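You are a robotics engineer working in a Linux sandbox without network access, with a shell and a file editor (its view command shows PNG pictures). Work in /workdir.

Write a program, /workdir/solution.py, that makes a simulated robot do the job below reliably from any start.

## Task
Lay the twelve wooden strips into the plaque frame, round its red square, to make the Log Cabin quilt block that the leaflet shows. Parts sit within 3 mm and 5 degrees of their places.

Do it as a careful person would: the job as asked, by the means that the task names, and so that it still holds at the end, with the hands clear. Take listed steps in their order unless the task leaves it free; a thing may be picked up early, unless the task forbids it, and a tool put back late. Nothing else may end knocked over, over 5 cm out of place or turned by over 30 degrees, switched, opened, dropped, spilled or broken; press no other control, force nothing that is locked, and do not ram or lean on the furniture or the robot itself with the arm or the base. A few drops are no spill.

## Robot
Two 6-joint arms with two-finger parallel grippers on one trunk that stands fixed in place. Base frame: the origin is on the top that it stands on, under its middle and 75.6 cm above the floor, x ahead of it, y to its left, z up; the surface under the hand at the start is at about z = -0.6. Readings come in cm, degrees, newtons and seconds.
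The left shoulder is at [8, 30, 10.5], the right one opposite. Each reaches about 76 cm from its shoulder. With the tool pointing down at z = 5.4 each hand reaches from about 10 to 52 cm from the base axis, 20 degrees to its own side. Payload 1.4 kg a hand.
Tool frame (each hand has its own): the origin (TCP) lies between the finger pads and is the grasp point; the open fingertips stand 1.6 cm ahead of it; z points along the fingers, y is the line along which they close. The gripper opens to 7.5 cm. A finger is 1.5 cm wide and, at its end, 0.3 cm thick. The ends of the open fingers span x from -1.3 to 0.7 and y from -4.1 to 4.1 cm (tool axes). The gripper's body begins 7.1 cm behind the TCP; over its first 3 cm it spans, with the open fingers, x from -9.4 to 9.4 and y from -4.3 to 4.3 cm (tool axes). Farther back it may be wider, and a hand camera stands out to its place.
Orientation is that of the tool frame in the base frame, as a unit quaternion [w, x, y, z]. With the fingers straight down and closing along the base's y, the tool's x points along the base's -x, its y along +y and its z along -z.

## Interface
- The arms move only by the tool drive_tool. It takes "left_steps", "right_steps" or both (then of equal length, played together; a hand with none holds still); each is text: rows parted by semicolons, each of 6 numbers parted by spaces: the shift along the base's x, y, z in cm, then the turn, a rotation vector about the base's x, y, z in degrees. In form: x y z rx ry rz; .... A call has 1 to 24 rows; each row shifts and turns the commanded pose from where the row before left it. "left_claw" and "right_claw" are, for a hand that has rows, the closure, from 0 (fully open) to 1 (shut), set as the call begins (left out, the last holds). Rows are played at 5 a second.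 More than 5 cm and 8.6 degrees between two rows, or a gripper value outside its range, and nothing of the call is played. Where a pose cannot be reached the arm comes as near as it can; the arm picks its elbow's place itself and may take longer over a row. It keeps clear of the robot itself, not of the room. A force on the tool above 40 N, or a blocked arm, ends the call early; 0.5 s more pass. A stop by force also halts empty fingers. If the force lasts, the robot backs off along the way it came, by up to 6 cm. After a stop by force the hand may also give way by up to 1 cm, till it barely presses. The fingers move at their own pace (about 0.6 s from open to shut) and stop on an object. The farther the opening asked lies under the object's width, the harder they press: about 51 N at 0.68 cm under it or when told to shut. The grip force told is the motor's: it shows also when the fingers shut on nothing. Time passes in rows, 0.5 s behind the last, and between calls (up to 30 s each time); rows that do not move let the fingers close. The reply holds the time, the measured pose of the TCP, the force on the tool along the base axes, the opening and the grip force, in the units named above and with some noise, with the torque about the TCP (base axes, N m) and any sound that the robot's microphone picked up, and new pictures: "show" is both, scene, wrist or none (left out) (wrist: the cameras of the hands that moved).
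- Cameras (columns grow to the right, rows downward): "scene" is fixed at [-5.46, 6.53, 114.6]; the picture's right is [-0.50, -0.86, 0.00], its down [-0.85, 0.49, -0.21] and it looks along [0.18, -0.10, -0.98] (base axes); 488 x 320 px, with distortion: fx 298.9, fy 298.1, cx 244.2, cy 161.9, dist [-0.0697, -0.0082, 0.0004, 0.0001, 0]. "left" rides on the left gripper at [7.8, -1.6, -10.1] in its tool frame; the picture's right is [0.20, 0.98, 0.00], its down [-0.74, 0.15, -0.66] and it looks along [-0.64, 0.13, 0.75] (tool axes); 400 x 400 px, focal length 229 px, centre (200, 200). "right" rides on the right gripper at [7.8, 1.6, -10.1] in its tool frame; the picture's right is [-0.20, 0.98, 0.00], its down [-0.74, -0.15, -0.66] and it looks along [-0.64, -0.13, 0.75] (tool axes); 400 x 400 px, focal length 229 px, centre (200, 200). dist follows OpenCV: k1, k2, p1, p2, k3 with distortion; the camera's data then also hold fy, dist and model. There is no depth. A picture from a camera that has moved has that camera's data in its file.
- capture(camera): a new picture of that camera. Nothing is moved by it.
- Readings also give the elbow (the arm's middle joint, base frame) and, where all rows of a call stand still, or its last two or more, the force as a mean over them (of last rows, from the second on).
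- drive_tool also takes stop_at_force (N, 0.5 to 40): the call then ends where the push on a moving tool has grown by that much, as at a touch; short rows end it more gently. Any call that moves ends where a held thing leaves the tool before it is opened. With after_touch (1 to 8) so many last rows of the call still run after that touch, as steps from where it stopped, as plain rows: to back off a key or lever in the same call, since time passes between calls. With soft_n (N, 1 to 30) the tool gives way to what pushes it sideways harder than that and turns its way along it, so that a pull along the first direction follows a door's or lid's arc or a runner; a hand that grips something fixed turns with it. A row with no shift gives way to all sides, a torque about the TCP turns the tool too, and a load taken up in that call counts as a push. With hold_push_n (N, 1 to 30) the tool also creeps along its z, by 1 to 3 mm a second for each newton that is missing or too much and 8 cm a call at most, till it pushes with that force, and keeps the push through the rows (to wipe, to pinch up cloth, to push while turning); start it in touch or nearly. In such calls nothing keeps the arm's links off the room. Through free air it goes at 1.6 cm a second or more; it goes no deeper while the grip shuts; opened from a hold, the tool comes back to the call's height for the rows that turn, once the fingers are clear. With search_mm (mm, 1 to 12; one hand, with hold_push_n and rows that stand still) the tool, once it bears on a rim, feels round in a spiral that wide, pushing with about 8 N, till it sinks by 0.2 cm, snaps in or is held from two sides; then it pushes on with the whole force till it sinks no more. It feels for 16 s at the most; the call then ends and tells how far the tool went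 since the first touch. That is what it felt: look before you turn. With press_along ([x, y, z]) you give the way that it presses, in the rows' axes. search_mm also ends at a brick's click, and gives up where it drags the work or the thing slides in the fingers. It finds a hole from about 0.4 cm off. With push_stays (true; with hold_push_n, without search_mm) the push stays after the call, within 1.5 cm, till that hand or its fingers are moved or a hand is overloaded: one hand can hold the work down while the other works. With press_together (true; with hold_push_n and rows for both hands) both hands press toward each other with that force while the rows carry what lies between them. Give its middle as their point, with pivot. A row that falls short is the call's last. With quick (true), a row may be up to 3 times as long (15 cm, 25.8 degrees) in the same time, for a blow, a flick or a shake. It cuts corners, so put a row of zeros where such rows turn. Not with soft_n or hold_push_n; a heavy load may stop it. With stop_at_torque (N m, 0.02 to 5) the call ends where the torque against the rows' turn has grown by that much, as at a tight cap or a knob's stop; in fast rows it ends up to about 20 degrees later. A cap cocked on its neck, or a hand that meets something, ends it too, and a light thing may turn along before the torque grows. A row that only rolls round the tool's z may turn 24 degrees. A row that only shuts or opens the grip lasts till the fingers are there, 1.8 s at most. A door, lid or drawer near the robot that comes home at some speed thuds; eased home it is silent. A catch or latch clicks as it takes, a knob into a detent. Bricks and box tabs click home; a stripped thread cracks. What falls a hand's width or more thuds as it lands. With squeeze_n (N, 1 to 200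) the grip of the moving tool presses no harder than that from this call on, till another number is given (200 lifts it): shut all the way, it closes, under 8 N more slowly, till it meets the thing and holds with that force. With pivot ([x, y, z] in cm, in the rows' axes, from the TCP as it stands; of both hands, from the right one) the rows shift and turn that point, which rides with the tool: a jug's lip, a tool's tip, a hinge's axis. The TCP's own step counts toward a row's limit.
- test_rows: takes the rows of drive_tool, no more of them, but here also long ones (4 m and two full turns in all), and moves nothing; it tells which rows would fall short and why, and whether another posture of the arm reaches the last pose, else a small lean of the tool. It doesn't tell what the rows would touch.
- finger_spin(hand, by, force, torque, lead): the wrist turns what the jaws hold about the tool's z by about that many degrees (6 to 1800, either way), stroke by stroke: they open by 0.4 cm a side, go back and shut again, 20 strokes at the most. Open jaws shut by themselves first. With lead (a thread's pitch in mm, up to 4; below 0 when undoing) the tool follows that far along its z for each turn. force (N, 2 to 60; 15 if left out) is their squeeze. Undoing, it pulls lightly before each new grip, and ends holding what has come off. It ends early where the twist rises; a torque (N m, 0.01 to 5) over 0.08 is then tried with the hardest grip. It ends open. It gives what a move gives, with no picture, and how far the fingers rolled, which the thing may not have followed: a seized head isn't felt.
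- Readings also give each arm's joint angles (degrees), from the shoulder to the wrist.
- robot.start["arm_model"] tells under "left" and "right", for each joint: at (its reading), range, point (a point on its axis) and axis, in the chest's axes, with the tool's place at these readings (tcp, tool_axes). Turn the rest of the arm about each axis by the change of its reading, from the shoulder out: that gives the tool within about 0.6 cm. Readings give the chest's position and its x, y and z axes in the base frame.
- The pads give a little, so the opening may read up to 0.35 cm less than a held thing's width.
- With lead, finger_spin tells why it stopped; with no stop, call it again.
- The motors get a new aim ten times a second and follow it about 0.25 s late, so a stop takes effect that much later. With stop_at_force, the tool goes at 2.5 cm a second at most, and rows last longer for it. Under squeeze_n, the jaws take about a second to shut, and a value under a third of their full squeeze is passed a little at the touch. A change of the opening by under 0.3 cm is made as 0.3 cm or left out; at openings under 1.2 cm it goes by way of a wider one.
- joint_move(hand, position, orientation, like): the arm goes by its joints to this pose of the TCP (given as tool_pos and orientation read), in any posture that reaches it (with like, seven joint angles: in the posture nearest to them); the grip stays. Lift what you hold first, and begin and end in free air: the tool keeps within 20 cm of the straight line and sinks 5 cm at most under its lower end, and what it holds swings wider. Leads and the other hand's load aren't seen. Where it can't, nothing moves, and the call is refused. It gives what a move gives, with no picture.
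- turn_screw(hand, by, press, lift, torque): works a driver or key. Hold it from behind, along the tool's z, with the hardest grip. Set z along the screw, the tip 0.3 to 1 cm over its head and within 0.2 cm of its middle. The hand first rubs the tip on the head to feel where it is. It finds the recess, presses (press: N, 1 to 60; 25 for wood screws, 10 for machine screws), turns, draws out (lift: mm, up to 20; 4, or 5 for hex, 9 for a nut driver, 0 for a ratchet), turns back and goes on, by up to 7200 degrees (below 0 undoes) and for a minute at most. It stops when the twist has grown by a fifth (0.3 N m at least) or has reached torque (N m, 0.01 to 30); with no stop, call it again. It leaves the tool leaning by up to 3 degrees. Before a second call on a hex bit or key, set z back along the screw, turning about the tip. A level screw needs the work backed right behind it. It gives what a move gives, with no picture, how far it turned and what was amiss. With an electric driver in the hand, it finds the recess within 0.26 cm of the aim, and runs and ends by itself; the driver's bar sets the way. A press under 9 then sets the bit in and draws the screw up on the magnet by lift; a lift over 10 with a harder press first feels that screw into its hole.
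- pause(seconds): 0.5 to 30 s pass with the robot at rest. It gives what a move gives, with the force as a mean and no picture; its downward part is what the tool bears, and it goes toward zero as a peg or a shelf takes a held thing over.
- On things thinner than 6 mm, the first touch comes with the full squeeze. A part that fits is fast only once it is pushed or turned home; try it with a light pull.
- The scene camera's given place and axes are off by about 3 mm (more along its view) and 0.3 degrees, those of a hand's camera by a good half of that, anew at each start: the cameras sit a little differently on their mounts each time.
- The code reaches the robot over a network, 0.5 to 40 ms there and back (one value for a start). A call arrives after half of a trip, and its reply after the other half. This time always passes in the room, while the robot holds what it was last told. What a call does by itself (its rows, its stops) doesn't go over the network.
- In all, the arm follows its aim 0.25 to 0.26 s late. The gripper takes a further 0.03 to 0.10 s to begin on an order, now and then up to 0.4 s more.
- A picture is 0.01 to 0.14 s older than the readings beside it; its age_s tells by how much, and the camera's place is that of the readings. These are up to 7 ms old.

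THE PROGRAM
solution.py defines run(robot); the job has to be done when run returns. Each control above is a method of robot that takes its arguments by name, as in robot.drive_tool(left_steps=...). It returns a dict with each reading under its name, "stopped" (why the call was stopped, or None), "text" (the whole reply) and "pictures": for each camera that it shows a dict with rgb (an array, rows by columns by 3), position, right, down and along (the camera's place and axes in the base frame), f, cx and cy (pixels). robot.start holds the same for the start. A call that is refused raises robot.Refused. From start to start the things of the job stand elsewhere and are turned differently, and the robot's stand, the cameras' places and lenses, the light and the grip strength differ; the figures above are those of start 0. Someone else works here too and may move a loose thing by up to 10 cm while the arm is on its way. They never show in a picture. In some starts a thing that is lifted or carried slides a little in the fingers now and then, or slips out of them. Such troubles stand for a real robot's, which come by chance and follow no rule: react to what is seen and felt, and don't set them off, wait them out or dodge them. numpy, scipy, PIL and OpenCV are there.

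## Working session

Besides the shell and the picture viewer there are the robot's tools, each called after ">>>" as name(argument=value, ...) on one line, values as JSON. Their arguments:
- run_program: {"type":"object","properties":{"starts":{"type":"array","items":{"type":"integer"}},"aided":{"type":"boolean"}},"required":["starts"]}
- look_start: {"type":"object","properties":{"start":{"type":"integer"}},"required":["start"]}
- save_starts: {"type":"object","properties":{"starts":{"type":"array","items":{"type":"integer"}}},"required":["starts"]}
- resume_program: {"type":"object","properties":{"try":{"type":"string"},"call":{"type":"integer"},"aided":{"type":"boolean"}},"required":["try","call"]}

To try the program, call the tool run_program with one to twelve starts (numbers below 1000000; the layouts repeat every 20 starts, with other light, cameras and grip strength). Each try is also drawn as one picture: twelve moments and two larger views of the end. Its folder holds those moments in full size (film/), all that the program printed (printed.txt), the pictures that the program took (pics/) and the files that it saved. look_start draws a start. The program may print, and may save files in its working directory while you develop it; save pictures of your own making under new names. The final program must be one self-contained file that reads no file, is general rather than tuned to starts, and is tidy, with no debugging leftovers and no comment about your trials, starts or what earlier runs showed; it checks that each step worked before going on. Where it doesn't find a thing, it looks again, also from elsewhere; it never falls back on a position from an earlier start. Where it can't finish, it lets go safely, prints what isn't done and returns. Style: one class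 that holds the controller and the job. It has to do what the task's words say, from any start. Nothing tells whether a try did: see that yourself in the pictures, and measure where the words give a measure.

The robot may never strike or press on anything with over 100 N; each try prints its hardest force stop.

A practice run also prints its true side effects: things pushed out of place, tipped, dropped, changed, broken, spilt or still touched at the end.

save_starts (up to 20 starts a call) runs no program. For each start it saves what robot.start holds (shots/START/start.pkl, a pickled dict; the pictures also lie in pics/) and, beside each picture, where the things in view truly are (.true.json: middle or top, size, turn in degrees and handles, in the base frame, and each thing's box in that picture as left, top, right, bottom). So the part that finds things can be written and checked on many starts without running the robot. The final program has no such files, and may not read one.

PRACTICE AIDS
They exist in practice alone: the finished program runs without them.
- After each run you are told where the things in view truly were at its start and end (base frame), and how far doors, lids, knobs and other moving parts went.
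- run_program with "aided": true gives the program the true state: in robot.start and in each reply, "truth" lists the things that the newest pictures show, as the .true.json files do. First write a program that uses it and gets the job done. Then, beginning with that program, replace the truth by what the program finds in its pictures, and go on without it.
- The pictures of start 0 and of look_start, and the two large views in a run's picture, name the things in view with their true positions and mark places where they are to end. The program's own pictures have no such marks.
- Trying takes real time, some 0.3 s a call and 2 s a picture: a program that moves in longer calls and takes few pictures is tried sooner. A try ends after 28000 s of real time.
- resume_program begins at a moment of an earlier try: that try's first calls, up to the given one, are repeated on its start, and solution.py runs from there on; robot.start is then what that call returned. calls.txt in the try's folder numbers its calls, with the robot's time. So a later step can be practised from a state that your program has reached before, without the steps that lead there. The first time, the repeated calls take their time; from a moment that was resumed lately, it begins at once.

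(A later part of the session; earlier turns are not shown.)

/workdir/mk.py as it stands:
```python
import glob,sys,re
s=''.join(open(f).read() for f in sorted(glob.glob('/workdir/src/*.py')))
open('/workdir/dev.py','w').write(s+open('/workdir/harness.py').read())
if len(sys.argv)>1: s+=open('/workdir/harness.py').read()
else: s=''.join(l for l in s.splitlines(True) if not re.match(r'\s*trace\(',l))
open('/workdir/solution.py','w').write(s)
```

```bash
cd /workdir && ls && wc -l src/*.py && python3 mk.py && python3 -m py_compile solution.py && wc solution.py
```

```text
T
base.py
bite.py
cal1.pkl
cal1.py
cal2.py
cal3.py
cals.pkl
chaos.py
col.pkl
col.py
col2.pkl
col2.py
col3.py
colp.py
conf.py
cov.py
depth.pkl
depth.py
det.pkl
dev.py
ed.py
harness.py
mk.py
mkr.py
mont.py
pics
pr.py
pr2.py
probe.txt
rel.py
rep.pkl
replay.py
runs
sf.py
shots
solution.py
src
src_012
st.py
start0
survey_job.txt
sv.pkl
sv.py
sv0.pkl
t1.py
t2.py
t3.py
t3b.py
t3c.py
tab.py
tools.py
v
worst.py
  168 src/00_head.py
   14 src/05_init.py
  203 src/10_arm.py
  172 src/20_see.py
  139 src/30_frame.py
  223 src/40_strips.py
  177 src/50_carry.py
  184 src/60_lay.py
   70 src/90_job.py
 1350 total
 1329  8422 70446 solution.py
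```

```bash
cd /workdir && cat src/00_head.py src/05_init.py src/10_arm.py
```

```text
"""Lays twelve strips round the red square of a plaque frame (Log Cabin block).

Units are cm and degrees; poses are 4 x 4 matrices in the base frame. A strip's
own x runs along it, y across it and z through its thickness.
"""
from itertools import islice, product
from types import SimpleNamespace

import cv2
import numpy as np
from numpy.linalg import inv, norm
from scipy.ndimage import maximum_filter1d
from scipy.spatial.transform import Rotation

HANDS = ("right", "left")

# The kit.
PITCH, WIDTH, THICK = 2.45, 2.4, 1.7
FRAME_OUTER, FRAME_INNER = 10.4, 8.625
FLOOR, RIM, TOP = 1.6, 2.4, 3.3
BOARD = 0.8
TABLE = -0.6
BEVEL = 0.03

# The leaflet's block in laying order: name, length in cells, middle in cells
# (x away from the reader, y to the left) and the side that faces the rim.
BLOCK = [
    ("short cream", 1, (0, -1), (0, -1)),
    ("long cream", 2, (-1, -0.5), (-1, 0)),
    ("short teal", 2, (-0.5, 1), (0, 1)),
    ("long teal", 3, (1, 0), (1, 0)),
    ("short yellow", 3, (0, -2), (0, -1)),
    ("long yellow", 4, (-2, -0.5), (-1, 0)),
    ("short blue", 4, (-0.5, 2), (0, 1)),
    ("long blue", 5, (2, 0), (1, 0)),
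    ("short orange", 5, (0, -3), (0, -1)),
    ("long orange", 6, (-3, -0.5), (-1, 0)),
    ("short purple", 6, (-0.5, 3), (0, 1)),
    ("long purple", 7, (3, 0), (1, 0)),
]

# The gripper. A finger's outline is given as tool x, distance behind its pad, tool z.
FULL_GAP, TIP = 7.5, 1.6
FINGER = np.array([(-2.76, 0.05, -0.99), (-0.58, 0.0, 1.51), (0.69, 0.025, 1.574),
                   (0.6, 0.244, 1.656), (0.612, 0.741, -1.204), (0.614, 1.609, -3.279)])
FINGER_ROOT = np.array([(0.6, 2.9, -5.6), (0.6, 2.9, -7.0), (-7.0, 0.0, -7.0), (-7.0, 0.0, -5.0)])
PALM = np.array([(0.0, -12.0, -5.7), (0.0, 12.0, -5.7), (-3.0, 12.0, -10.0), (-3.0, -12.0, -10.0)])
PLAY = [0.12, 0.12, 0.15, 0.2, 0.2, 0.3]  # how far a calibrated tool strays from its readings
BITE, DEEPEST_BITE = 0.6, 1.05  # how far the fingertips reach down a strip's sides
CRUISE = 8.2  # the tool's height over the table on its way

# What the gripper keeps clear of, as boxes (middle, half sizes) with a rounded margin: the
# mast's foot, collar and pole, an arm's clamp and its shoulder. Balls stand for the gripper's body.
TRUNK = np.array([(0, 0, 0, 0, 0, 0, 6.8), (0, 0, 0, 0, 0, 8, 3.7), (0, 0, 0, 0, 0, 40, 1.2),
                  (4.8, 30, 0, 3, 9.6, 5, 1.7), (6, 30, 10, 0, 0, 0, 7)])
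BODY = np.array([(8, 1, -9.8, 1.7), (8, -1, -9.8, 1.7), (-6, 0, -9, 4.2), (-1, 0, -11, 4.2)])

# Points of the table to look at for the frame, and rings round each arm's base to look
# along for the strips: hand, radius, roll of the tool and bearings.
FRAME_SIGHTS = [(30, -16), (22, -18), (36, -10), (36, -26), (26, -4), (22, -34)]
RINGS = [("left", 42, 0, (-8, -26, -44)), ("left", 30, 0, (-82, -60, -38, -16)),
         ("left", 19, 0, (-20, -50, -80)), ("left", 15, 80, (-70, -30)),
         ("right", 27, 0, (78, 55)), ("right", 42, 0, (28, 10, -8, -26, -44)),
         ("right", 30, 0, (-100, -78, -56, -34, -12, 10)), ("right", 19, 0, (40, 10, -20, -50, -80, -110)),
         ("right", 15, -80, (-90, -50, -10, 30))]

# The cells of the map of bare places, one a centimetre.
GRID = np.stack(np.meshgrid(np.arange(4.0, 44), np.arange(-56.0, 26), indexing="ij"), axis=2)

# Hue, its tolerance, least and most saturation, in a light that makes the gripper this grey.
GREY = np.array([1.11, 1.02, 0.87], np.float32)
COLOURS = {
    "red": (0, 11, 0.3, 2), "orange": (26, 11, 0.52, 2), "yellow": (54, 16, 0.43, 2),
    "teal": (165, 26, 0.19, 2), "blue": (222, 15, 0.19, 2), "purple": (297, 32, 0.14, 2),
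    "cream": (45, 14, -1, 0.42), "table": (39, 10, 0.12, 0.42), "board": (125, 75, -1, 0.2),
}
WASHED_OUT = {"yellow": 0.2, "orange": 0.33}  # the least saturation under glare, which also raises the hue

DOWN = np.diag([-1.0, 1.0, -1.0, 1.0])
CORNERS = np.array(list(product((-1.0, 1.0), repeat=3)))


def shift(x=0.0, y=0.0, z=0.0):
    pose = np.eye(4)
    pose[:3, 3] = x, y, z
    return pose


def turn(axis, degrees):
    i, j = {"x": (1, 2), "y": (2, 0), "z": (0, 1)}[axis]
    cos, sin = np.cos(np.radians(degrees)), np.sin(np.radians(degrees))
    pose = np.eye(4)
    pose[i, i], pose[i, j], pose[j, i], pose[j, j] = cos, -sin, sin, cos
    return pose


def stepped(pose, step):
    """The pose after a shift and a turn about its origin, both in base axes."""
    out = pose.copy()
    out[:3, 3] += step[:3]
    out[:3, :3] = cv2.Rodrigues(np.radians(step[3:]))[0] @ pose[:3, :3]
    return out


def step_between(start, end):
    spin = Rotation.from_matrix(end[:3, :3] @ start[:3, :3].T).as_rotvec(degrees=True)
    return np.r_[end[:3, 3] - start[:3, 3], spin]


def distance(first, second):
    """How far two poses are apart, six degrees counting as a centimetre."""
    return norm(step_between(first, second) / (1, 1, 1, 6, 6, 6))


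def apply(pose, points):
    return np.asarray(points) @ pose[:3, :3].T + pose[:3, 3]


def wrap(degrees, period=360):
    return (degrees + period / 2) % period - period / 2


def heading(vector):
    return np.degrees(np.arctan2(vector[1], vector[0]))


def slopes(function, at):
    """The Jacobian of a function."""
    value = function(at)
    return np.array([(function(at + 0.01 * unit) - value) / 0.01 for unit in np.eye(len(at))]).T


def spread(deviations, pose=np.eye(4)):
    """The covariance of a step whose six deviations are given in a pose's axes."""
    axes = np.kron(np.eye(2), pose[:3, :3])
    return axes @ np.diag(np.square(deviations)) @ axes.T


def raised(pose, height):
    return shift(z=height) @ pose


def box_distance(points, pose, half):
    """How far points lie outside a box; below zero inside it."""
    beyond = abs(apply(inv(pose), points)) - half
    return norm(np.maximum(beyond, 0), axis=-1) + np.minimum(beyond.max(axis=-1), 0)


def box_edges(half):
    corners = CORNERS * (np.asarray(half) - BEVEL)
    return np.array([corners[[i, i + bit]] for bit in (4, 2, 1) for i in range(8) if not i & bit])


def square_edges(half, height):
    corners = np.array([(1, 1, 1), (-1, 1, 1), (-1, -1, 1), (1, -1, 1)]) * (half, half, height)
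    return np.stack([corners, np.roll(corners, 1, axis=0)], axis=1)


def sample(image, pixels):
    grid = pixels.astype(np.float32).reshape(len(pixels), -1, 2)
    values = cv2.remap(image, grid, None, cv2.INTER_LINEAR, borderMode=cv2.BORDER_REPLICATE)
    return values.reshape(pixels.shape[:-1] + image.shape[2:])


def ramp(value, zero, one):
    return np.clip((value - zero) / (one - zero), 0, 1)


class LogCabin:
    def __init__(self, robot):
        self.robot = robot
        self.reading = robot.start
        self.arms = {hand: self.make_arm(hand) for hand in HANDS}
        self.draws = np.random.default_rng(0).normal(size=(600, 6)) * np.linspace(0, 1.3, 600)[:, None]
        # The frame's x, y, z and heading, then each arm's joint offsets and base shift.
        self.belief = np.zeros(22)
        self.belief[2] = TABLE
        self.doubt = self.first_doubt()
        self.frame = None
        self.ground = np.zeros(GRID.shape[:2] + (3,))
        self.strips = [self.make_strip(*entry) for entry in BLOCK]

    # ---------------------------------------------------------------- arms

    def make_arm(self, hand):
        """Link geometry of an arm, with the links as complex numbers in its plane."""
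        model = self.reading["arm_model"][hand]
        used = [i for i, axis in enumerate(model["axis"]) if norm(axis) > 0.5]
        at, axes = np.array(model["at"])[used], np.array(model["axis"])[used]
        chest = np.array(self.reading["chest position"])
        points = np.array(model["point"])[used] + chest
        ahead = np.cross(axes[1], (0, 0, 1))
        wrist = points[4] + axes[4] * ((points[5] - points[4]) @ axes[4])
        flat = np.array([(p - points[0]) @ ahead + 1j * p[2] for p in (*points[1:4], wrist)])
        camera = self.camera_pose(self.reading["pictures"][hand])
        return SimpleNamespace(
            used=used, limits=np.array(model["range"])[used], base=points[0, :2],
            signs=np.sign([axes[0, 2], axes[4] @ ahead, axes[5, 2]]), shoulder=flat[0],
            links=np.diff(flat) * np.exp(1j * np.radians(np.cumsum(at[1:4]))),
            wrist=np.array(model["tool_axes"]) @ (wrist - model["tcp"] - chest),
            mount=inv(self.read_pose(hand)) @ camera, mount_error=np.zeros(3), resting=False, refused=[])

    def forward(self, hand, joints):
        arm = self.arms[hand]
        swing, lean, roll = arm.signs * (joints[0], joints[4] - 90, joints[5])
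        pitches = np.cumsum(joints[1:4])
        wrist = arm.shoulder + arm.links @ np.exp(-1j * np.radians(pitches))
        return (shift(*arm.base) @ turn("z", swing) @ shift(wrist.real, 0, wrist.imag)
                @ turn("y", pitches[2] - 180) @ turn("x", lean) @ turn("z", roll)
                @ DOWN @ shift(*-arm.wrist))

    def inverse(self, hand, pose):
        """Joint angles for a tool pose; beyond reach the arm comes out straight."""
        arm = self.arms[hand]
        wrist = apply(pose, arm.wrist) - (*arm.base, 0)
        swing = heading(wrist)
        rest = turn("z", -swing) @ pose @ DOWN
        pitch = heading((rest[2, 2], rest[0, 2])) + 180
        lean = -np.degrees(np.arcsin(np.clip(rest[1, 2], -1, 1)))
        roll = heading((rest[1, 1], rest[1, 0]))
        span = (norm(wrist[:2]) + 1j * wrist[2] - arm.shoulder
                - arm.links[2] * np.exp(-1j * np.radians(pitch)))
        upper, fore = abs(arm.links[:2])
        cos = (upper ** 2 + abs(span) ** 2 - fore ** 2) / (2 * upper * abs(span))
        elbow = upper * np.exp(1j * (np.angle(span) + np.arccos(np.clip(cos, -1, 1))))
        first, second = np.angle(arm.links[:2] / (elbow, span - elbow), deg=True)
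        second = first + wrap(second - first - 90) + 90
        swing, lean, roll = arm.signs * (swing, lean, roll)
        return np.array([swing, first, second - first, wrap(pitch - second), lean + 90, roll])

    def errors(self, hand, belief=None):
        """An arm's estimated joint offsets and the shift of its base."""
        own = (self.belief if belief is None else belief)[4 + 9 * HANDS.index(hand):]
        return own[:6], shift(*own[6:9])

    def to_true(self, hand, pose, belief=None):
        offsets, moved = self.errors(hand, belief)
        return moved @ self.forward(hand, self.inverse(hand, pose) + offsets)

    def joints_for(self, hand, pose):
        """The joint readings at which the tool truly has this pose."""
        offsets, moved = self.errors(hand)
        return self.inverse(hand, inv(moved) @ pose) - offsets

    def reaches(self, hand, pose, margin=4.0):
        read = self.joints_for(hand, pose)
        both = np.array([read, read + self.errors(hand)[0]])
        low, high = self.arms[hand].limits.T
        return bool((both > low + margin).all() and (both < high - margin).all()
                    and both[:, 2].min() > 24 + margin)

    def eased(self, hand, pose):
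        """The pose itself, or with the fingers tipped away from the arm as far as its joints ask for."""
        axis = np.cross(pose[:3, 3] - (*self.arms[hand].base, 0), (0, 0, 1))
        tipped = (stepped(pose, np.r_[0, 0, 0, degrees * axis / norm(axis)]) for degrees in range(30))
        return next((other for other in tipped if self.reaches(hand, other, 2.5)), pose)

    def read_pose(self, hand):
        pose = shift(*self.reading[hand + "_tool_pos"])
        pose[:3, :3] = Rotation.from_quat(np.roll(self.reading[hand + "_orientation"], -1)).as_matrix()
        return pose

    def tool(self, hand):
        return self.to_true(hand, self.read_pose(hand))

    def gap(self, hand):
        return self.reading[hand + "_finger_gap"]

    def rows_through(self, hand, poses, pace=None):
        """Rows from where the tool is through true poses, at pace cm a row."""
        rows, last = [], self.read_pose(hand)
        for pose in poses:
            aim = self.forward(hand, self.joints_for(hand, self.eased(hand, pose)))
            step = step_between(last, aim)
            count = int(max(norm(step[:3]) / pace, norm(step[3:]) / 8)) + 1 if pace else 1
            rows += [step / count] * count
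            last = aim
        return rows

    @staticmethod
    def text_of(rows):
        return "; ".join(" ".join(f"{value:.3f}" for value in row) for row in rows)

    def play(self, hand, rows, gap=None, **options):
        """Plays rows, with the fingers set to gap; tells whether all of them ran."""
        if gap is not None:
            options[hand + "_claw"] = float(np.clip(1 - gap / FULL_GAP, 0, 1))
        for first in range(0, len(rows), 24):
            options[hand + "_steps"] = self.text_of(rows[first:first + 24])
            self.reading = self.robot.drive_tool(**options)
            if self.reading["stopped"] or "out of reach" in self.reading["text"]:
                return False
        return True

    def move(self, hand, poses, pace=3.0, **options):
        return self.play(hand, self.rows_through(hand, poses, pace) + [np.zeros(6)], **options)

    def set_gap(self, hand, gap, **options):
        return self.play(hand, [np.zeros(6)] * 3, gap, **options)

    def arc(self, hand, start, end):
        """Poses along which the joints turn evenly and the height changes evenly."""
        first, last = self.inverse(hand, start), self.inverse(hand, end)
        count = int(abs(last - first).max() / 12) + 1
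        poses = []
        for part in np.arange(1, count + 1) / count:
            pose = self.forward(hand, first + part * (last - first))
            pose[2, 3] = start[2, 3] + part * (end[2, 3] - start[2, 3])
            poses.append(pose)
        return poses

    def outlook(self, hand, point, roll=0.0):
        """A high pose to look at a point from; it leans back from the far side, where the leaflet stands."""
        base = self.arms[hand].base
        way = np.array(point[:2]) - base
        tilt = np.clip(2 * (max(norm(way), point[0]) - 33), 0, 30)
        radius = np.clip(norm(way) - 12 * np.tan(np.radians(tilt)), 14, 44)
        radius = min(radius, (41 - base[0]) * norm(way) / max(way[0], 1))
        return (shift(*base) @ turn("z", heading(way)) @ shift(radius, 0, 12)
                @ turn("y", -tilt) @ turn("z", roll) @ DOWN)

    def rest_pose(self, hand):
        x, y = self.arms[hand].base
        return self.outlook(hand, (x + 19, y + 12 * np.sign(y)))

    def room(self, hand, pose, gap=WIDTH):
        """How far the gripper, with what it holds, keeps from the trunk."""
        points = np.vstack(self.fingers(np.vstack([FINGER, FINGER_ROOT]), gap))
        for strip in self.strips_in(hand):
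            points = np.vstack([points, apply(strip.pose, np.linspace((-1, 0, 0), (1, 0, 0), 7) * strip.half)])
        balls = np.vstack([np.insert(points, 3, 0, axis=1), BODY])
        middles = apply(self.forward(hand, self.joints_for(hand, pose)), balls[:, :3])
        middles[:, 1] = abs(middles[:, 1])
        beyond = np.maximum(abs(middles[:, None] - TRUNK[:, :3]) - TRUNK[:, 3:6], 0)
        return (norm(beyond, axis=2) - TRUNK[:, 6] - balls[:, 3:]).min()

    def route(self, hand, goal):
        """Poses that lead up, across clear of the trunk, and down to a goal."""
        start, end = (self.eased(hand, raised(pose, max(0, self.belief[2] + CRUISE - pose[2, 3])))
                      for pose in (self.tool(hand), goal))
        rest = self.rest_pose(hand)
        rest[2, 3] = end[2, 3]
        ways = [self.arc(hand, start, end), self.arc(hand, start, rest) + self.arc(hand, rest, end)]
        rooms = [min(2.0, *(self.room(hand, pose, FULL_GAP) for pose in way)) for way in ways]
        return [start, *ways[int(rooms[1] > rooms[0] + 0.3)], goal]

    def make_way(self, hand):
        self.rest(HANDS[1 - HANDS.index(hand)])

    def travel(self, hand, goal, **options):
        """Takes a hand to a pose, with the other one out of the way."""
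        self.make_way(hand)
        self.arms[hand].resting = False
        return self.move(hand, self.route(hand, goal), **options)

    def allowed(self, hand, goal):
        """Asks the robot whether a hand can get to a pose, and a little lower."""
        refused = self.arms[hand].refused
        if any(distance(pose, goal) < 2 for pose in refused):
            return False
        self.make_way(hand)
        route = self.route(hand, goal)
        rows = self.rows_through(hand, route[::1 + len(route) // 23] + [raised(goal, -0.5)])
        reply = self.robot.test_rows(**{hand + "_steps": self.text_of(rows)})
        if hand + " hand would fall short" in reply:
            trace("refused", hand, goal[:3, 3], reply["text"])
            refused.append(goal)
            return False
        return True

    def rest(self, hand):
        if not self.arms[hand].resting:
            self.arms[hand].resting = self.move(hand, self.route(hand, self.rest_pose(hand)), gap=0)

    def settle(self, hand, goal, within, **options):
        """Moves to a pose nearby, and again while the soft joints leave the tool off it."""
        for _ in range(5):
            miss = step_between(self.tool(hand), goal)
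            if abs(miss[:3]).max() < within and norm(miss[3:]) < 5 * within:
                break
            if not self.move(hand, [goal], pace=0.8, **options):
                return False
            trace("  settle", miss, "->", step_between(self.tool(hand), goal))
        return True
```

```bash
cd /workdir && cat src/20_see.py src/30_frame.py
```

```text
    # ------------------------------------------------------------ pictures

    @staticmethod
    def camera_pose(picture):
        pose = shift(*picture["position"])
        axes = np.array([picture["right"], picture["down"], picture["along"]]).T
        pose[:3, :3] = Rotation.from_matrix(axes).as_matrix()
        return pose

    def look(self, hand):
        picture = self.robot.capture(camera=hand)["pictures"][hand]
        rgb = np.asarray(picture["rgb"], np.float32)
        view = SimpleNamespace(
            hand=hand, rgb=rgb, smooth=cv2.GaussianBlur(rgb, (0, 0), 0.8), focal=picture["f"], gap=self.gap(hand), tints={},
            centre=np.array([picture["cx"], picture["cy"]]) - 0.5,
            read=self.camera_pose(picture) @ inv(self.arms[hand].mount),
            grain=float(np.median(norm(rgb[:160, 2:] - rgb[:160, :-2], axis=2))))
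        view.light = np.log(view.smooth.mean(axis=2) + 10)
        view.sharp = np.hypot(*np.gradient(view.light))
        self.place_view(view)
        gripper = view.smooth[150:380, 70:330][cv2.erode(view.hidden, np.ones((21, 21), np.uint8))[150:380, 70:330] > 0]
        cast = (gripper.mean(axis=0) / gripper.mean() / GREY) ** ramp(view.smooth.max(axis=2, keepdims=True), 280, 200)
        view.hsv = cv2.cvtColor(view.smooth / cast + 4, cv2.COLOR_RGB2HSV)
        return view

    def place_view(self, view):
        """Sets a view's true camera pose and masks the gripper out of it."""
        arm = self.arms[view.hand]
        view.tool = self.to_true(view.hand, view.read)
        view.camera = view.tool @ shift(*arm.mount_error) @ arm.mount
        hidden = np.zeros(view.rgb.shape[:2], np.uint8)
        for outline in (*self.fingers(np.vstack([FINGER, FINGER_ROOT]), view.gap), PALM):
            cv2.fillPoly(hidden, [self.project(view, apply(view.tool, outline)).round().astype(np.int32)], 1)
        hidden[[0, -1]] = hidden[:, [0, -1]] = 1
        view.hidden = cv2.dilate(hidden, np.ones((7, 7), np.uint8))

    @staticmethod
    def fingers(outline, gap):
        return [(outline + (0, gap / 2, 0)) * (1, side, 1) for side in (-1, 1)]

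    @staticmethod
    def project(view, points):
        local = (points - view.camera[:3, 3]) @ view.camera[:3, :3]
        return local[..., :2] / np.maximum(local[..., 2:], 0.5) * view.focal + view.centre

    @staticmethod
    def on_level(view, pixels, height):
        """The points at a height that pixels show."""
        rays = np.insert((pixels - view.centre) / view.focal, 2, 1.0, axis=-1) @ view.camera[:3, :3].T
        return view.camera[:3, 3] + rays * (height - view.camera[2, 3]) / np.minimum(rays[..., 2:], -0.05)

    def in_sight(self, view, points, boxes=()):
        seen = sample(view.hidden, self.project(view, points)) == 0
        seen &= (points - view.camera[:3, 3]) @ view.camera[:3, 2] > 1
        for pose, half in boxes:
            local = apply(inv(pose), np.vstack([points, view.camera[:3, 3]]))
            local, rays = local[:-1], local[-1] - local[:-1] + 1e-9
            inner = np.asarray(half) - BEVEL - 0.01
            cuts = np.array([(-inner - local) / rays, (inner - local) / rays])
            seen &= np.maximum(cuts.min(axis=0).max(axis=1), 0) >= cuts.max(axis=0).min(axis=1)
        return seen

    def edge_points(self, view, pose, model, boxes):
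        """Points on a model's visible edges, their normals in the picture and how a step moves them."""
        ends = apply(pose, model.edges)
        lengths = norm(np.diff(self.project(view, ends), axis=1)[:, 0], axis=1)
        counts = np.clip(lengths / model.spacing, 1, model.most).astype(int)
        edge = np.repeat(np.arange(len(ends)), counts)
        parts = np.concatenate([(np.arange(count) + 0.7) / (count + 0.4) for count in counts])
        runs = (ends[:, 1] - ends[:, 0])[edge]
        points = ends[edge, 0] + parts[:, None] * runs
        seen = self.in_sight(view, points, [(pose @ place, half) for place, half in model.boxes] + list(boxes))
        points, runs, edge = points[seen], runs[seen], edge[seen]
        pixels = self.project(view, points)
        moves = np.stack([self.project(view, points + 0.01 * unit) - pixels for unit in np.eye(3)], axis=2) / 0.01
        tangents = np.einsum("nij,nj->ni", moves, runs)
        tangents /= norm(tangents, axis=1, keepdims=True) + 1e-9
        normals = tangents[:, ::-1] * (-1, 1)
        normals *= np.sign(np.sum(normals * (pixels - self.project(view, pose[:3, 3])), axis=1, keepdims=True))
        slide = np.einsum("nij,ni->nj", moves, normals)
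        slope = np.hstack([slide, np.radians(np.cross(points - pose[:3, 3], slide))])
        corners = self.project(view, ends.reshape(-1, 3))
        outline = (normals @ corners.T).max(axis=1) < np.sum(normals * pixels, axis=1) + 2
        up = pose[:3, abs(pose[2, :3]).argmax()]
        on_top = ((ends[edge] - pose[:3, 3]) @ up * up[2] > 0).all(axis=1)
        marks = dict(pixels=pixels, normals=normals, tangents=tangents, slope=slope, edge=edge, outline=outline, on_top=on_top)
        # The lower edge of a strip's side that is seen edge-on can't be told from its upper edge.
        apart = abs(np.sum((self.project(view, points + up * up[2] * THICK) - pixels) * normals, axis=1))
        upright = abs(runs @ up) > 1
        kept = on_top | upright | (apart > 4.5) | (model.colour is None)
        return SimpleNamespace(**{name: values[kept] for name, values in marks.items()})

    def edge_peaks(self, view, pose, model, marks, reach):
        """For each edge point, the offsets and strengths of the picture's edges along its normal."""
        offsets = np.arange(-reach - 2, reach + 2.1, 0.5)
        line = marks.pixels[:, None] + marks.normals[:, None] * offsets[:, None]
        profile = sum(sample(view.rgb, line + aside * marks.tangents[:, None]) for aside in (-1.5, -0.5, 0.5, 1.5)) / 4
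        rise = norm(profile[:, 3:] - profile[:, :-3], axis=2) + 1e-3
        before, peak, after = rise[:, :-2], rise[:, 1:-1], rise[:, 2:]
        strength = (ramp(peak, 1 + 0.7 * view.grain, 7 + 2 * view.grain) * (peak > before) * (peak >= after)
                    * np.interp(peak / maximum_filter1d(peak, 11, axis=1), (0.1, 0.5, 1), (0, 0.8, 1)))
        offsets = offsets[1:-4] + 0.75 + np.clip(0.25 * (before - after) / (before - 2 * peak + after - 1e-6), -0.3, 0.3)
        if model.colour:
            tint = np.pad(sample(self.tint(view, model.colour), line), ((0, 0), (2, 2)), "edge")
            shaded = np.pad(ramp(profile.max(axis=2), 90, 60), ((0, 0), (2, 2)), "edge")
            own = np.maximum(tint, shaded * np.where(marks.on_top, 0.3, 0.85)[:, None])
            inside = np.maximum(own[:, :-9], own[:, 2:-7])
            outside = np.where(marks.outline[:, None], 1 - model.contrast * tint[:, 9:],
                               0.6 + 0.4 * np.maximum(tint, shaded)[:, 7:-2])
            strength *= (0.2 + 0.8 * inside) * outside
        best = np.argsort(-strength, axis=1)[:, :2 + int(reach) // 6]
        return np.take_along_axis(offsets, best, axis=1), np.take_along_axis(strength, best, axis=1)

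    def align(self, view, model, guess, doubt, boxes=(), start=None):
        """Fits a model's edges to a picture, from a guessed pose with a covariance."""
        pose, search, weight = guess if start is None else start, doubt, inv(doubt)
        for limit in (40, 7, 3):
            marks = self.edge_points(view, pose, model, boxes)
            slope = marks.slope
            if len(slope) < 10:
                return None
            width = 2.2 * np.sqrt(np.percentile(np.sum(slope @ search * slope, axis=1), 90))
            search = search * min(1, limit / width) ** 2
            reach = int(np.clip(width, 3, limit))
            offsets, strength = self.edge_peaks(view, pose, model, marks, reach)
            made = step_between(guess, pose)

            def match(steps, blur):
                misses = offsets - (steps @ slope.T)[..., None]
                likeness = strength * np.exp(-0.5 * np.square(misses / blur, dtype=np.float32))
                best = likeness.argmax(axis=2)[..., None]
                likeness = np.take_along_axis(likeness, best, axis=2)[..., 0]
                cost = 0.5 * np.sum((steps + made) @ weight * (steps + made), axis=1)
                return likeness, np.take_along_axis(misses, best, axis=2)[..., 0], likeness.sum(axis=1) - cost

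            steps = self.draws[::1 if reach > 7 else 10] @ np.linalg.cholesky(search).T
            steps = steps[np.argsort(-match(steps, max(1, reach / 8))[2])[:4 + reach // 2]]
            for blur in np.geomspace(max(1.2, reach / 7), 0.8, 10):
                likeness, misses, scores = match(steps, blur)
                pull = (likeness * misses) @ slope / blur ** 2 - (steps + made) @ weight
                firmness = (slope.T * likeness[:, None]) @ slope / blur ** 2
                steps = steps + np.linalg.solve(firmness + weight, pull[..., None])[..., 0]
            best = scores.argmax()
            pose = stepped(pose, steps[best])
        return SimpleNamespace(pose=pose, firmness=firmness[best], doubt=inv(firmness[best] + weight),
                               score=scores[best], share=likeness[best].mean(), count=len(slope),
                               likeness=likeness[best], marks=marks)

    @staticmethod
    def tint(view, colour):
        """How much each pixel has a colour, from 0 to 1."""
        if colour not in view.tints:
            hue, saturation, value = cv2.split(view.hsv)
            middle, width, low, high = COLOURS[colour]
            if colour in WASHED_OUT:
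                glare, clipped, pale = ramp(value, 190, 215), ramp(value, 235, 250), np.maximum(0, 0.58 - saturation)
                hue -= 30 * glare * pale
                hue -= np.clip(hue - middle, 0, 130 * clipped * pale)
                low = low + glare * (WASHED_OUT[colour] - low)
            fits = ramp(abs(wrap(hue - middle)), width + 3, width - 3)
            if colour == "cream":
                fits = np.maximum(fits, ramp(saturation, 0.24, 0.18) * ramp(value, 180, 215))
            view.tints[colour] = fits * ramp(saturation - low, -0.04, 0.04) * ramp(saturation - high, 0.04, -0.04)
        return view.tints[colour]

    def blobs(self, view, mask, least=25):
        """The outlines of a mask's patches, largest first."""
        mask = cv2.morphologyEx((mask & (view.hidden == 0)).astype(np.uint8), cv2.MORPH_OPEN, np.ones((3, 3), np.uint8))
        outlines = cv2.findContours(mask, cv2.RETR_EXTERNAL, cv2.CHAIN_APPROX_NONE)[0]
        return [outline[:, 0] for outline in sorted(outlines, key=cv2.contourArea, reverse=True)
                if cv2.contourArea(outline) >= least]

    # ------------------------------------------- calibration and the frame

    def first_doubt(self):
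        """The joints may be degrees off, but so that the fingertips are only millimetres off."""
        doubt = np.diag(np.square([30, 30, 0.4, 45] + 2 * ([3.0] * 6 + [0.25] * 3)))
        weight = inv(doubt)
        for hand, aside in product(HANDS, (-15, 15)):
            pose = self.outlook(hand, self.arms[hand].base + (26, aside))
            slope = slopes(lambda belief: self.to_true(hand, pose, belief)[:3, 3], self.belief)
            weight += slope.T @ slope / 0.8 ** 2
        return inv(weight)

    def fit_mount(self, view):
        """Measures how the camera sits on its mount, from the outline of the open fingers."""
        edges = np.vstack([np.stack([finger[:-1], finger[1:]], axis=1) for finger in self.fingers(FINGER, view.gap)])
        model = SimpleNamespace(edges=edges, boxes=[], colour=None, spacing=3, most=60)
        bare = SimpleNamespace(**{**vars(view), "hidden": 0 * view.hidden})
        fit = self.align(bare, model, view.tool, spread([0.15, 0.15, 0.3, 0.01, 0.01, 0.01], view.camera))
        trace("mount", view.hand, fit and fit.share, fit and (inv(view.tool) @ fit.pose)[:3, 3])
        if fit is None or fit.share < 0.7:
            return False
        self.arms[view.hand].mount_error -= (inv(view.tool) @ fit.pose)[:3, 3]
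        self.place_view(view)
        return True

    @staticmethod
    def frame_model():
        wall = (FRAME_OUTER - FRAME_INNER) / 2
        red = np.array([WIDTH / 2, WIDTH / 2, THICK / 2])
        edges = [square_edges(FRAME_OUTER, RIM), square_edges(FRAME_INNER, RIM), square_edges(FRAME_INNER, FLOOR + BEVEL),
                 box_edges(red) + (0, 0, FLOOR + THICK / 2)]
        boxes = [(turn("z", 90 * side) @ shift(FRAME_INNER + wall, 0, RIM / 2), (wall, FRAME_OUTER, RIM / 2)) for side in range(4)]
        boxes += [(shift(z=FLOOR / 2), (FRAME_OUTER, FRAME_OUTER, FLOOR / 2)), (shift(z=FLOOR + THICK / 2), red)]
        return SimpleNamespace(edges=np.vstack(edges), boxes=boxes, colour=None, spacing=6, most=60)

    def believed_frame(self, belief=None):
        belief = self.belief if belief is None else belief
        return shift(*belief[:3]) @ turn("z", belief[3])

    def over_frame(self, pose):
        return abs(apply(inv(self.frame), pose[:3, 3])[:2]).max() < FRAME_OUTER + 1

    def frame_slope(self, view):
        """How the frame's pose in a view changes with the belief."""
        def seen(belief):
            pose = view.tool @ inv(self.to_true(view.hand, view.read, belief)) @ self.believed_frame(belief)
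            return step_between(self.believed_frame(), pose)
        return slopes(seen, self.belief)

    def see_frame(self, view):
        """Measures the frame in a view, where it was or wherever its red square shows, and learns from that."""
        model = self.frame_model()
        model.boxes += [(strip.pose, strip.half) for strip in self.strips_in("laid")]
        boxes = [(self.pose_of(strip), strip.half) for strip in self.strips_in("loose", *HANDS)]
        loose = [0, 1, 3]
        self.doubt[loose, loose] += np.square([0.1, 0.1, 0.4])
        fit = None
        if self.frame is not None:
            slope = self.frame_slope(view)
            fit = self.align(view, model, self.believed_frame(), 2 * (slope @ self.doubt @ slope.T + spread(PLAY)), boxes)
        if not self.frame_holds(view, fit, boxes):
            fit = self.search_frame(view, model, boxes)
            if fit is None:
                return None
            fit.pose = fit.pose @ turn("z", -90 * round((heading(fit.pose[:, 0]) - self.belief[3]) / 90))
            self.belief[loose] = *fit.pose[:2, 3], heading(fit.pose[:, 0])
            self.doubt[loose, loose] += np.square([10, 10, 30])
        self.learn(view, fit)
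        trace("frame", view.hand, fit.share, fit.count, self.belief[:4], step_between(self.believed_frame(), self.frame), truth("plaque frame"))
        return fit

    def frame_holds(self, view, fit, boxes):
        """Tells whether a fit of the frame agrees with the edges, and with the colours of what lies in it."""
        def amiss(colour, place):
            points = apply(fit.pose @ place, CORNERS * (0.6, 0.6, 0) + (0, 0, THICK / 2))
            points = points[self.in_sight(view, points, boxes)]
            return len(points) > 0 and sample(self.tint(view, colour), self.project(view, points)).mean() < 0.4

        return (fit is not None and fit.count >= 60 and fit.share > 0.6 and not amiss("red", shift(z=FLOOR + THICK / 2))
                and sum(amiss(strip.colour, strip.pose) for strip in self.strips_in("laid")) < 3)

    def search_frame(self, view, model, boxes):
        fits, least = [], 150 - 6 * len(self.strips_in("laid"))  # laid strips hide some of its edges
        for outline in self.blobs(view, self.tint(view, "red") > 0.5, 120)[:4]:
            points = self.on_level(view, outline, self.belief[2] + TOP - 0.6)
            middle = (points.min(axis=0) + points.max(axis=0)) / 2
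            if not 1.2 < norm(points - middle, axis=1).max() < 3.5:
                continue
            ray = (middle - view.camera[:3, 3]) / norm(middle - view.camera[:3, 3])
            slope = self.frame_slope(view)[3:5]
            lean = np.sqrt(np.trace(slope @ self.doubt @ slope.T)) * 0.7 + 0.5
            doubt = spread([0.35, 0.35, 0.35, lean, lean, 7])
            doubt[:3, :3] += np.outer(ray, ray) * (0.3 * lean) ** 2
            for angle in range(-36, 45, 18):
                guess = shift(*middle[:2], self.belief[2]) @ turn("z", self.belief[3] + angle)
                fit = self.align(view, model, guess, doubt, boxes)
                if self.frame_holds(view, fit, boxes) and fit.count > least:
                    fits.append(fit)
        return max(fits, key=lambda fit: fit.score, default=None)

    def learn(self, view, fit):
        """Kalman update of the belief from the frame's pose in a view."""
        in_tool = inv(view.tool) @ fit.pose
        noise = inv(fit.firmness + 1e-4 * np.eye(6)) + spread(PLAY)
        before = self.belief
        for _ in range(2):
            slope = self.frame_slope(view)
            gain = self.doubt @ slope.T @ inv(slope @ self.doubt @ slope.T + noise)
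            miss = step_between(self.believed_frame(), view.tool @ in_tool)
            self.belief = before + gain @ (miss + slope @ (self.belief - before))
            self.place_view(view)
        self.doubt = self.doubt - gain @ slope @ self.doubt
        self.doubt = (self.doubt + self.doubt.T) / 2
        self.frame = view.tool @ in_tool

    def find_frame(self):
        """Looks for the frame with the right hand, first where it was."""
        for point in ([] if self.frame is None else [self.belief[:2]]) + FRAME_SIGHTS:
            for roll in (-25, 25):
                self.travel("right", self.outlook("right", point, roll), gap=0)
                if self.see_frame(self.look("right")):
                    return True
        return False

    def calibrate(self):
        """Measures the cameras' mounts by the fingers, and the joints' offsets by the frame."""
        for hand in HANDS:
            for aside in (0, -12, 12, -24):
                self.travel(hand, self.outlook(hand, self.arms[hand].base + (18, aside)), gap=FULL_GAP)
                if self.fit_mount(self.look(hand)):
                    break
        if not self.find_frame():
            return False
        for hand, offset, roll in (("right", (-6, -1), 0), ("right", (3, -6), 70), ("right", (-3, 3), -70),
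                                   ("right", (6, 4), -20), ("left", (0, 12), -25), ("left", (-8, 18), 20)):
            self.travel(hand, self.outlook(hand, self.belief[:2] + offset, roll), gap=0)
            self.see_frame(self.look(hand))
        return True
```

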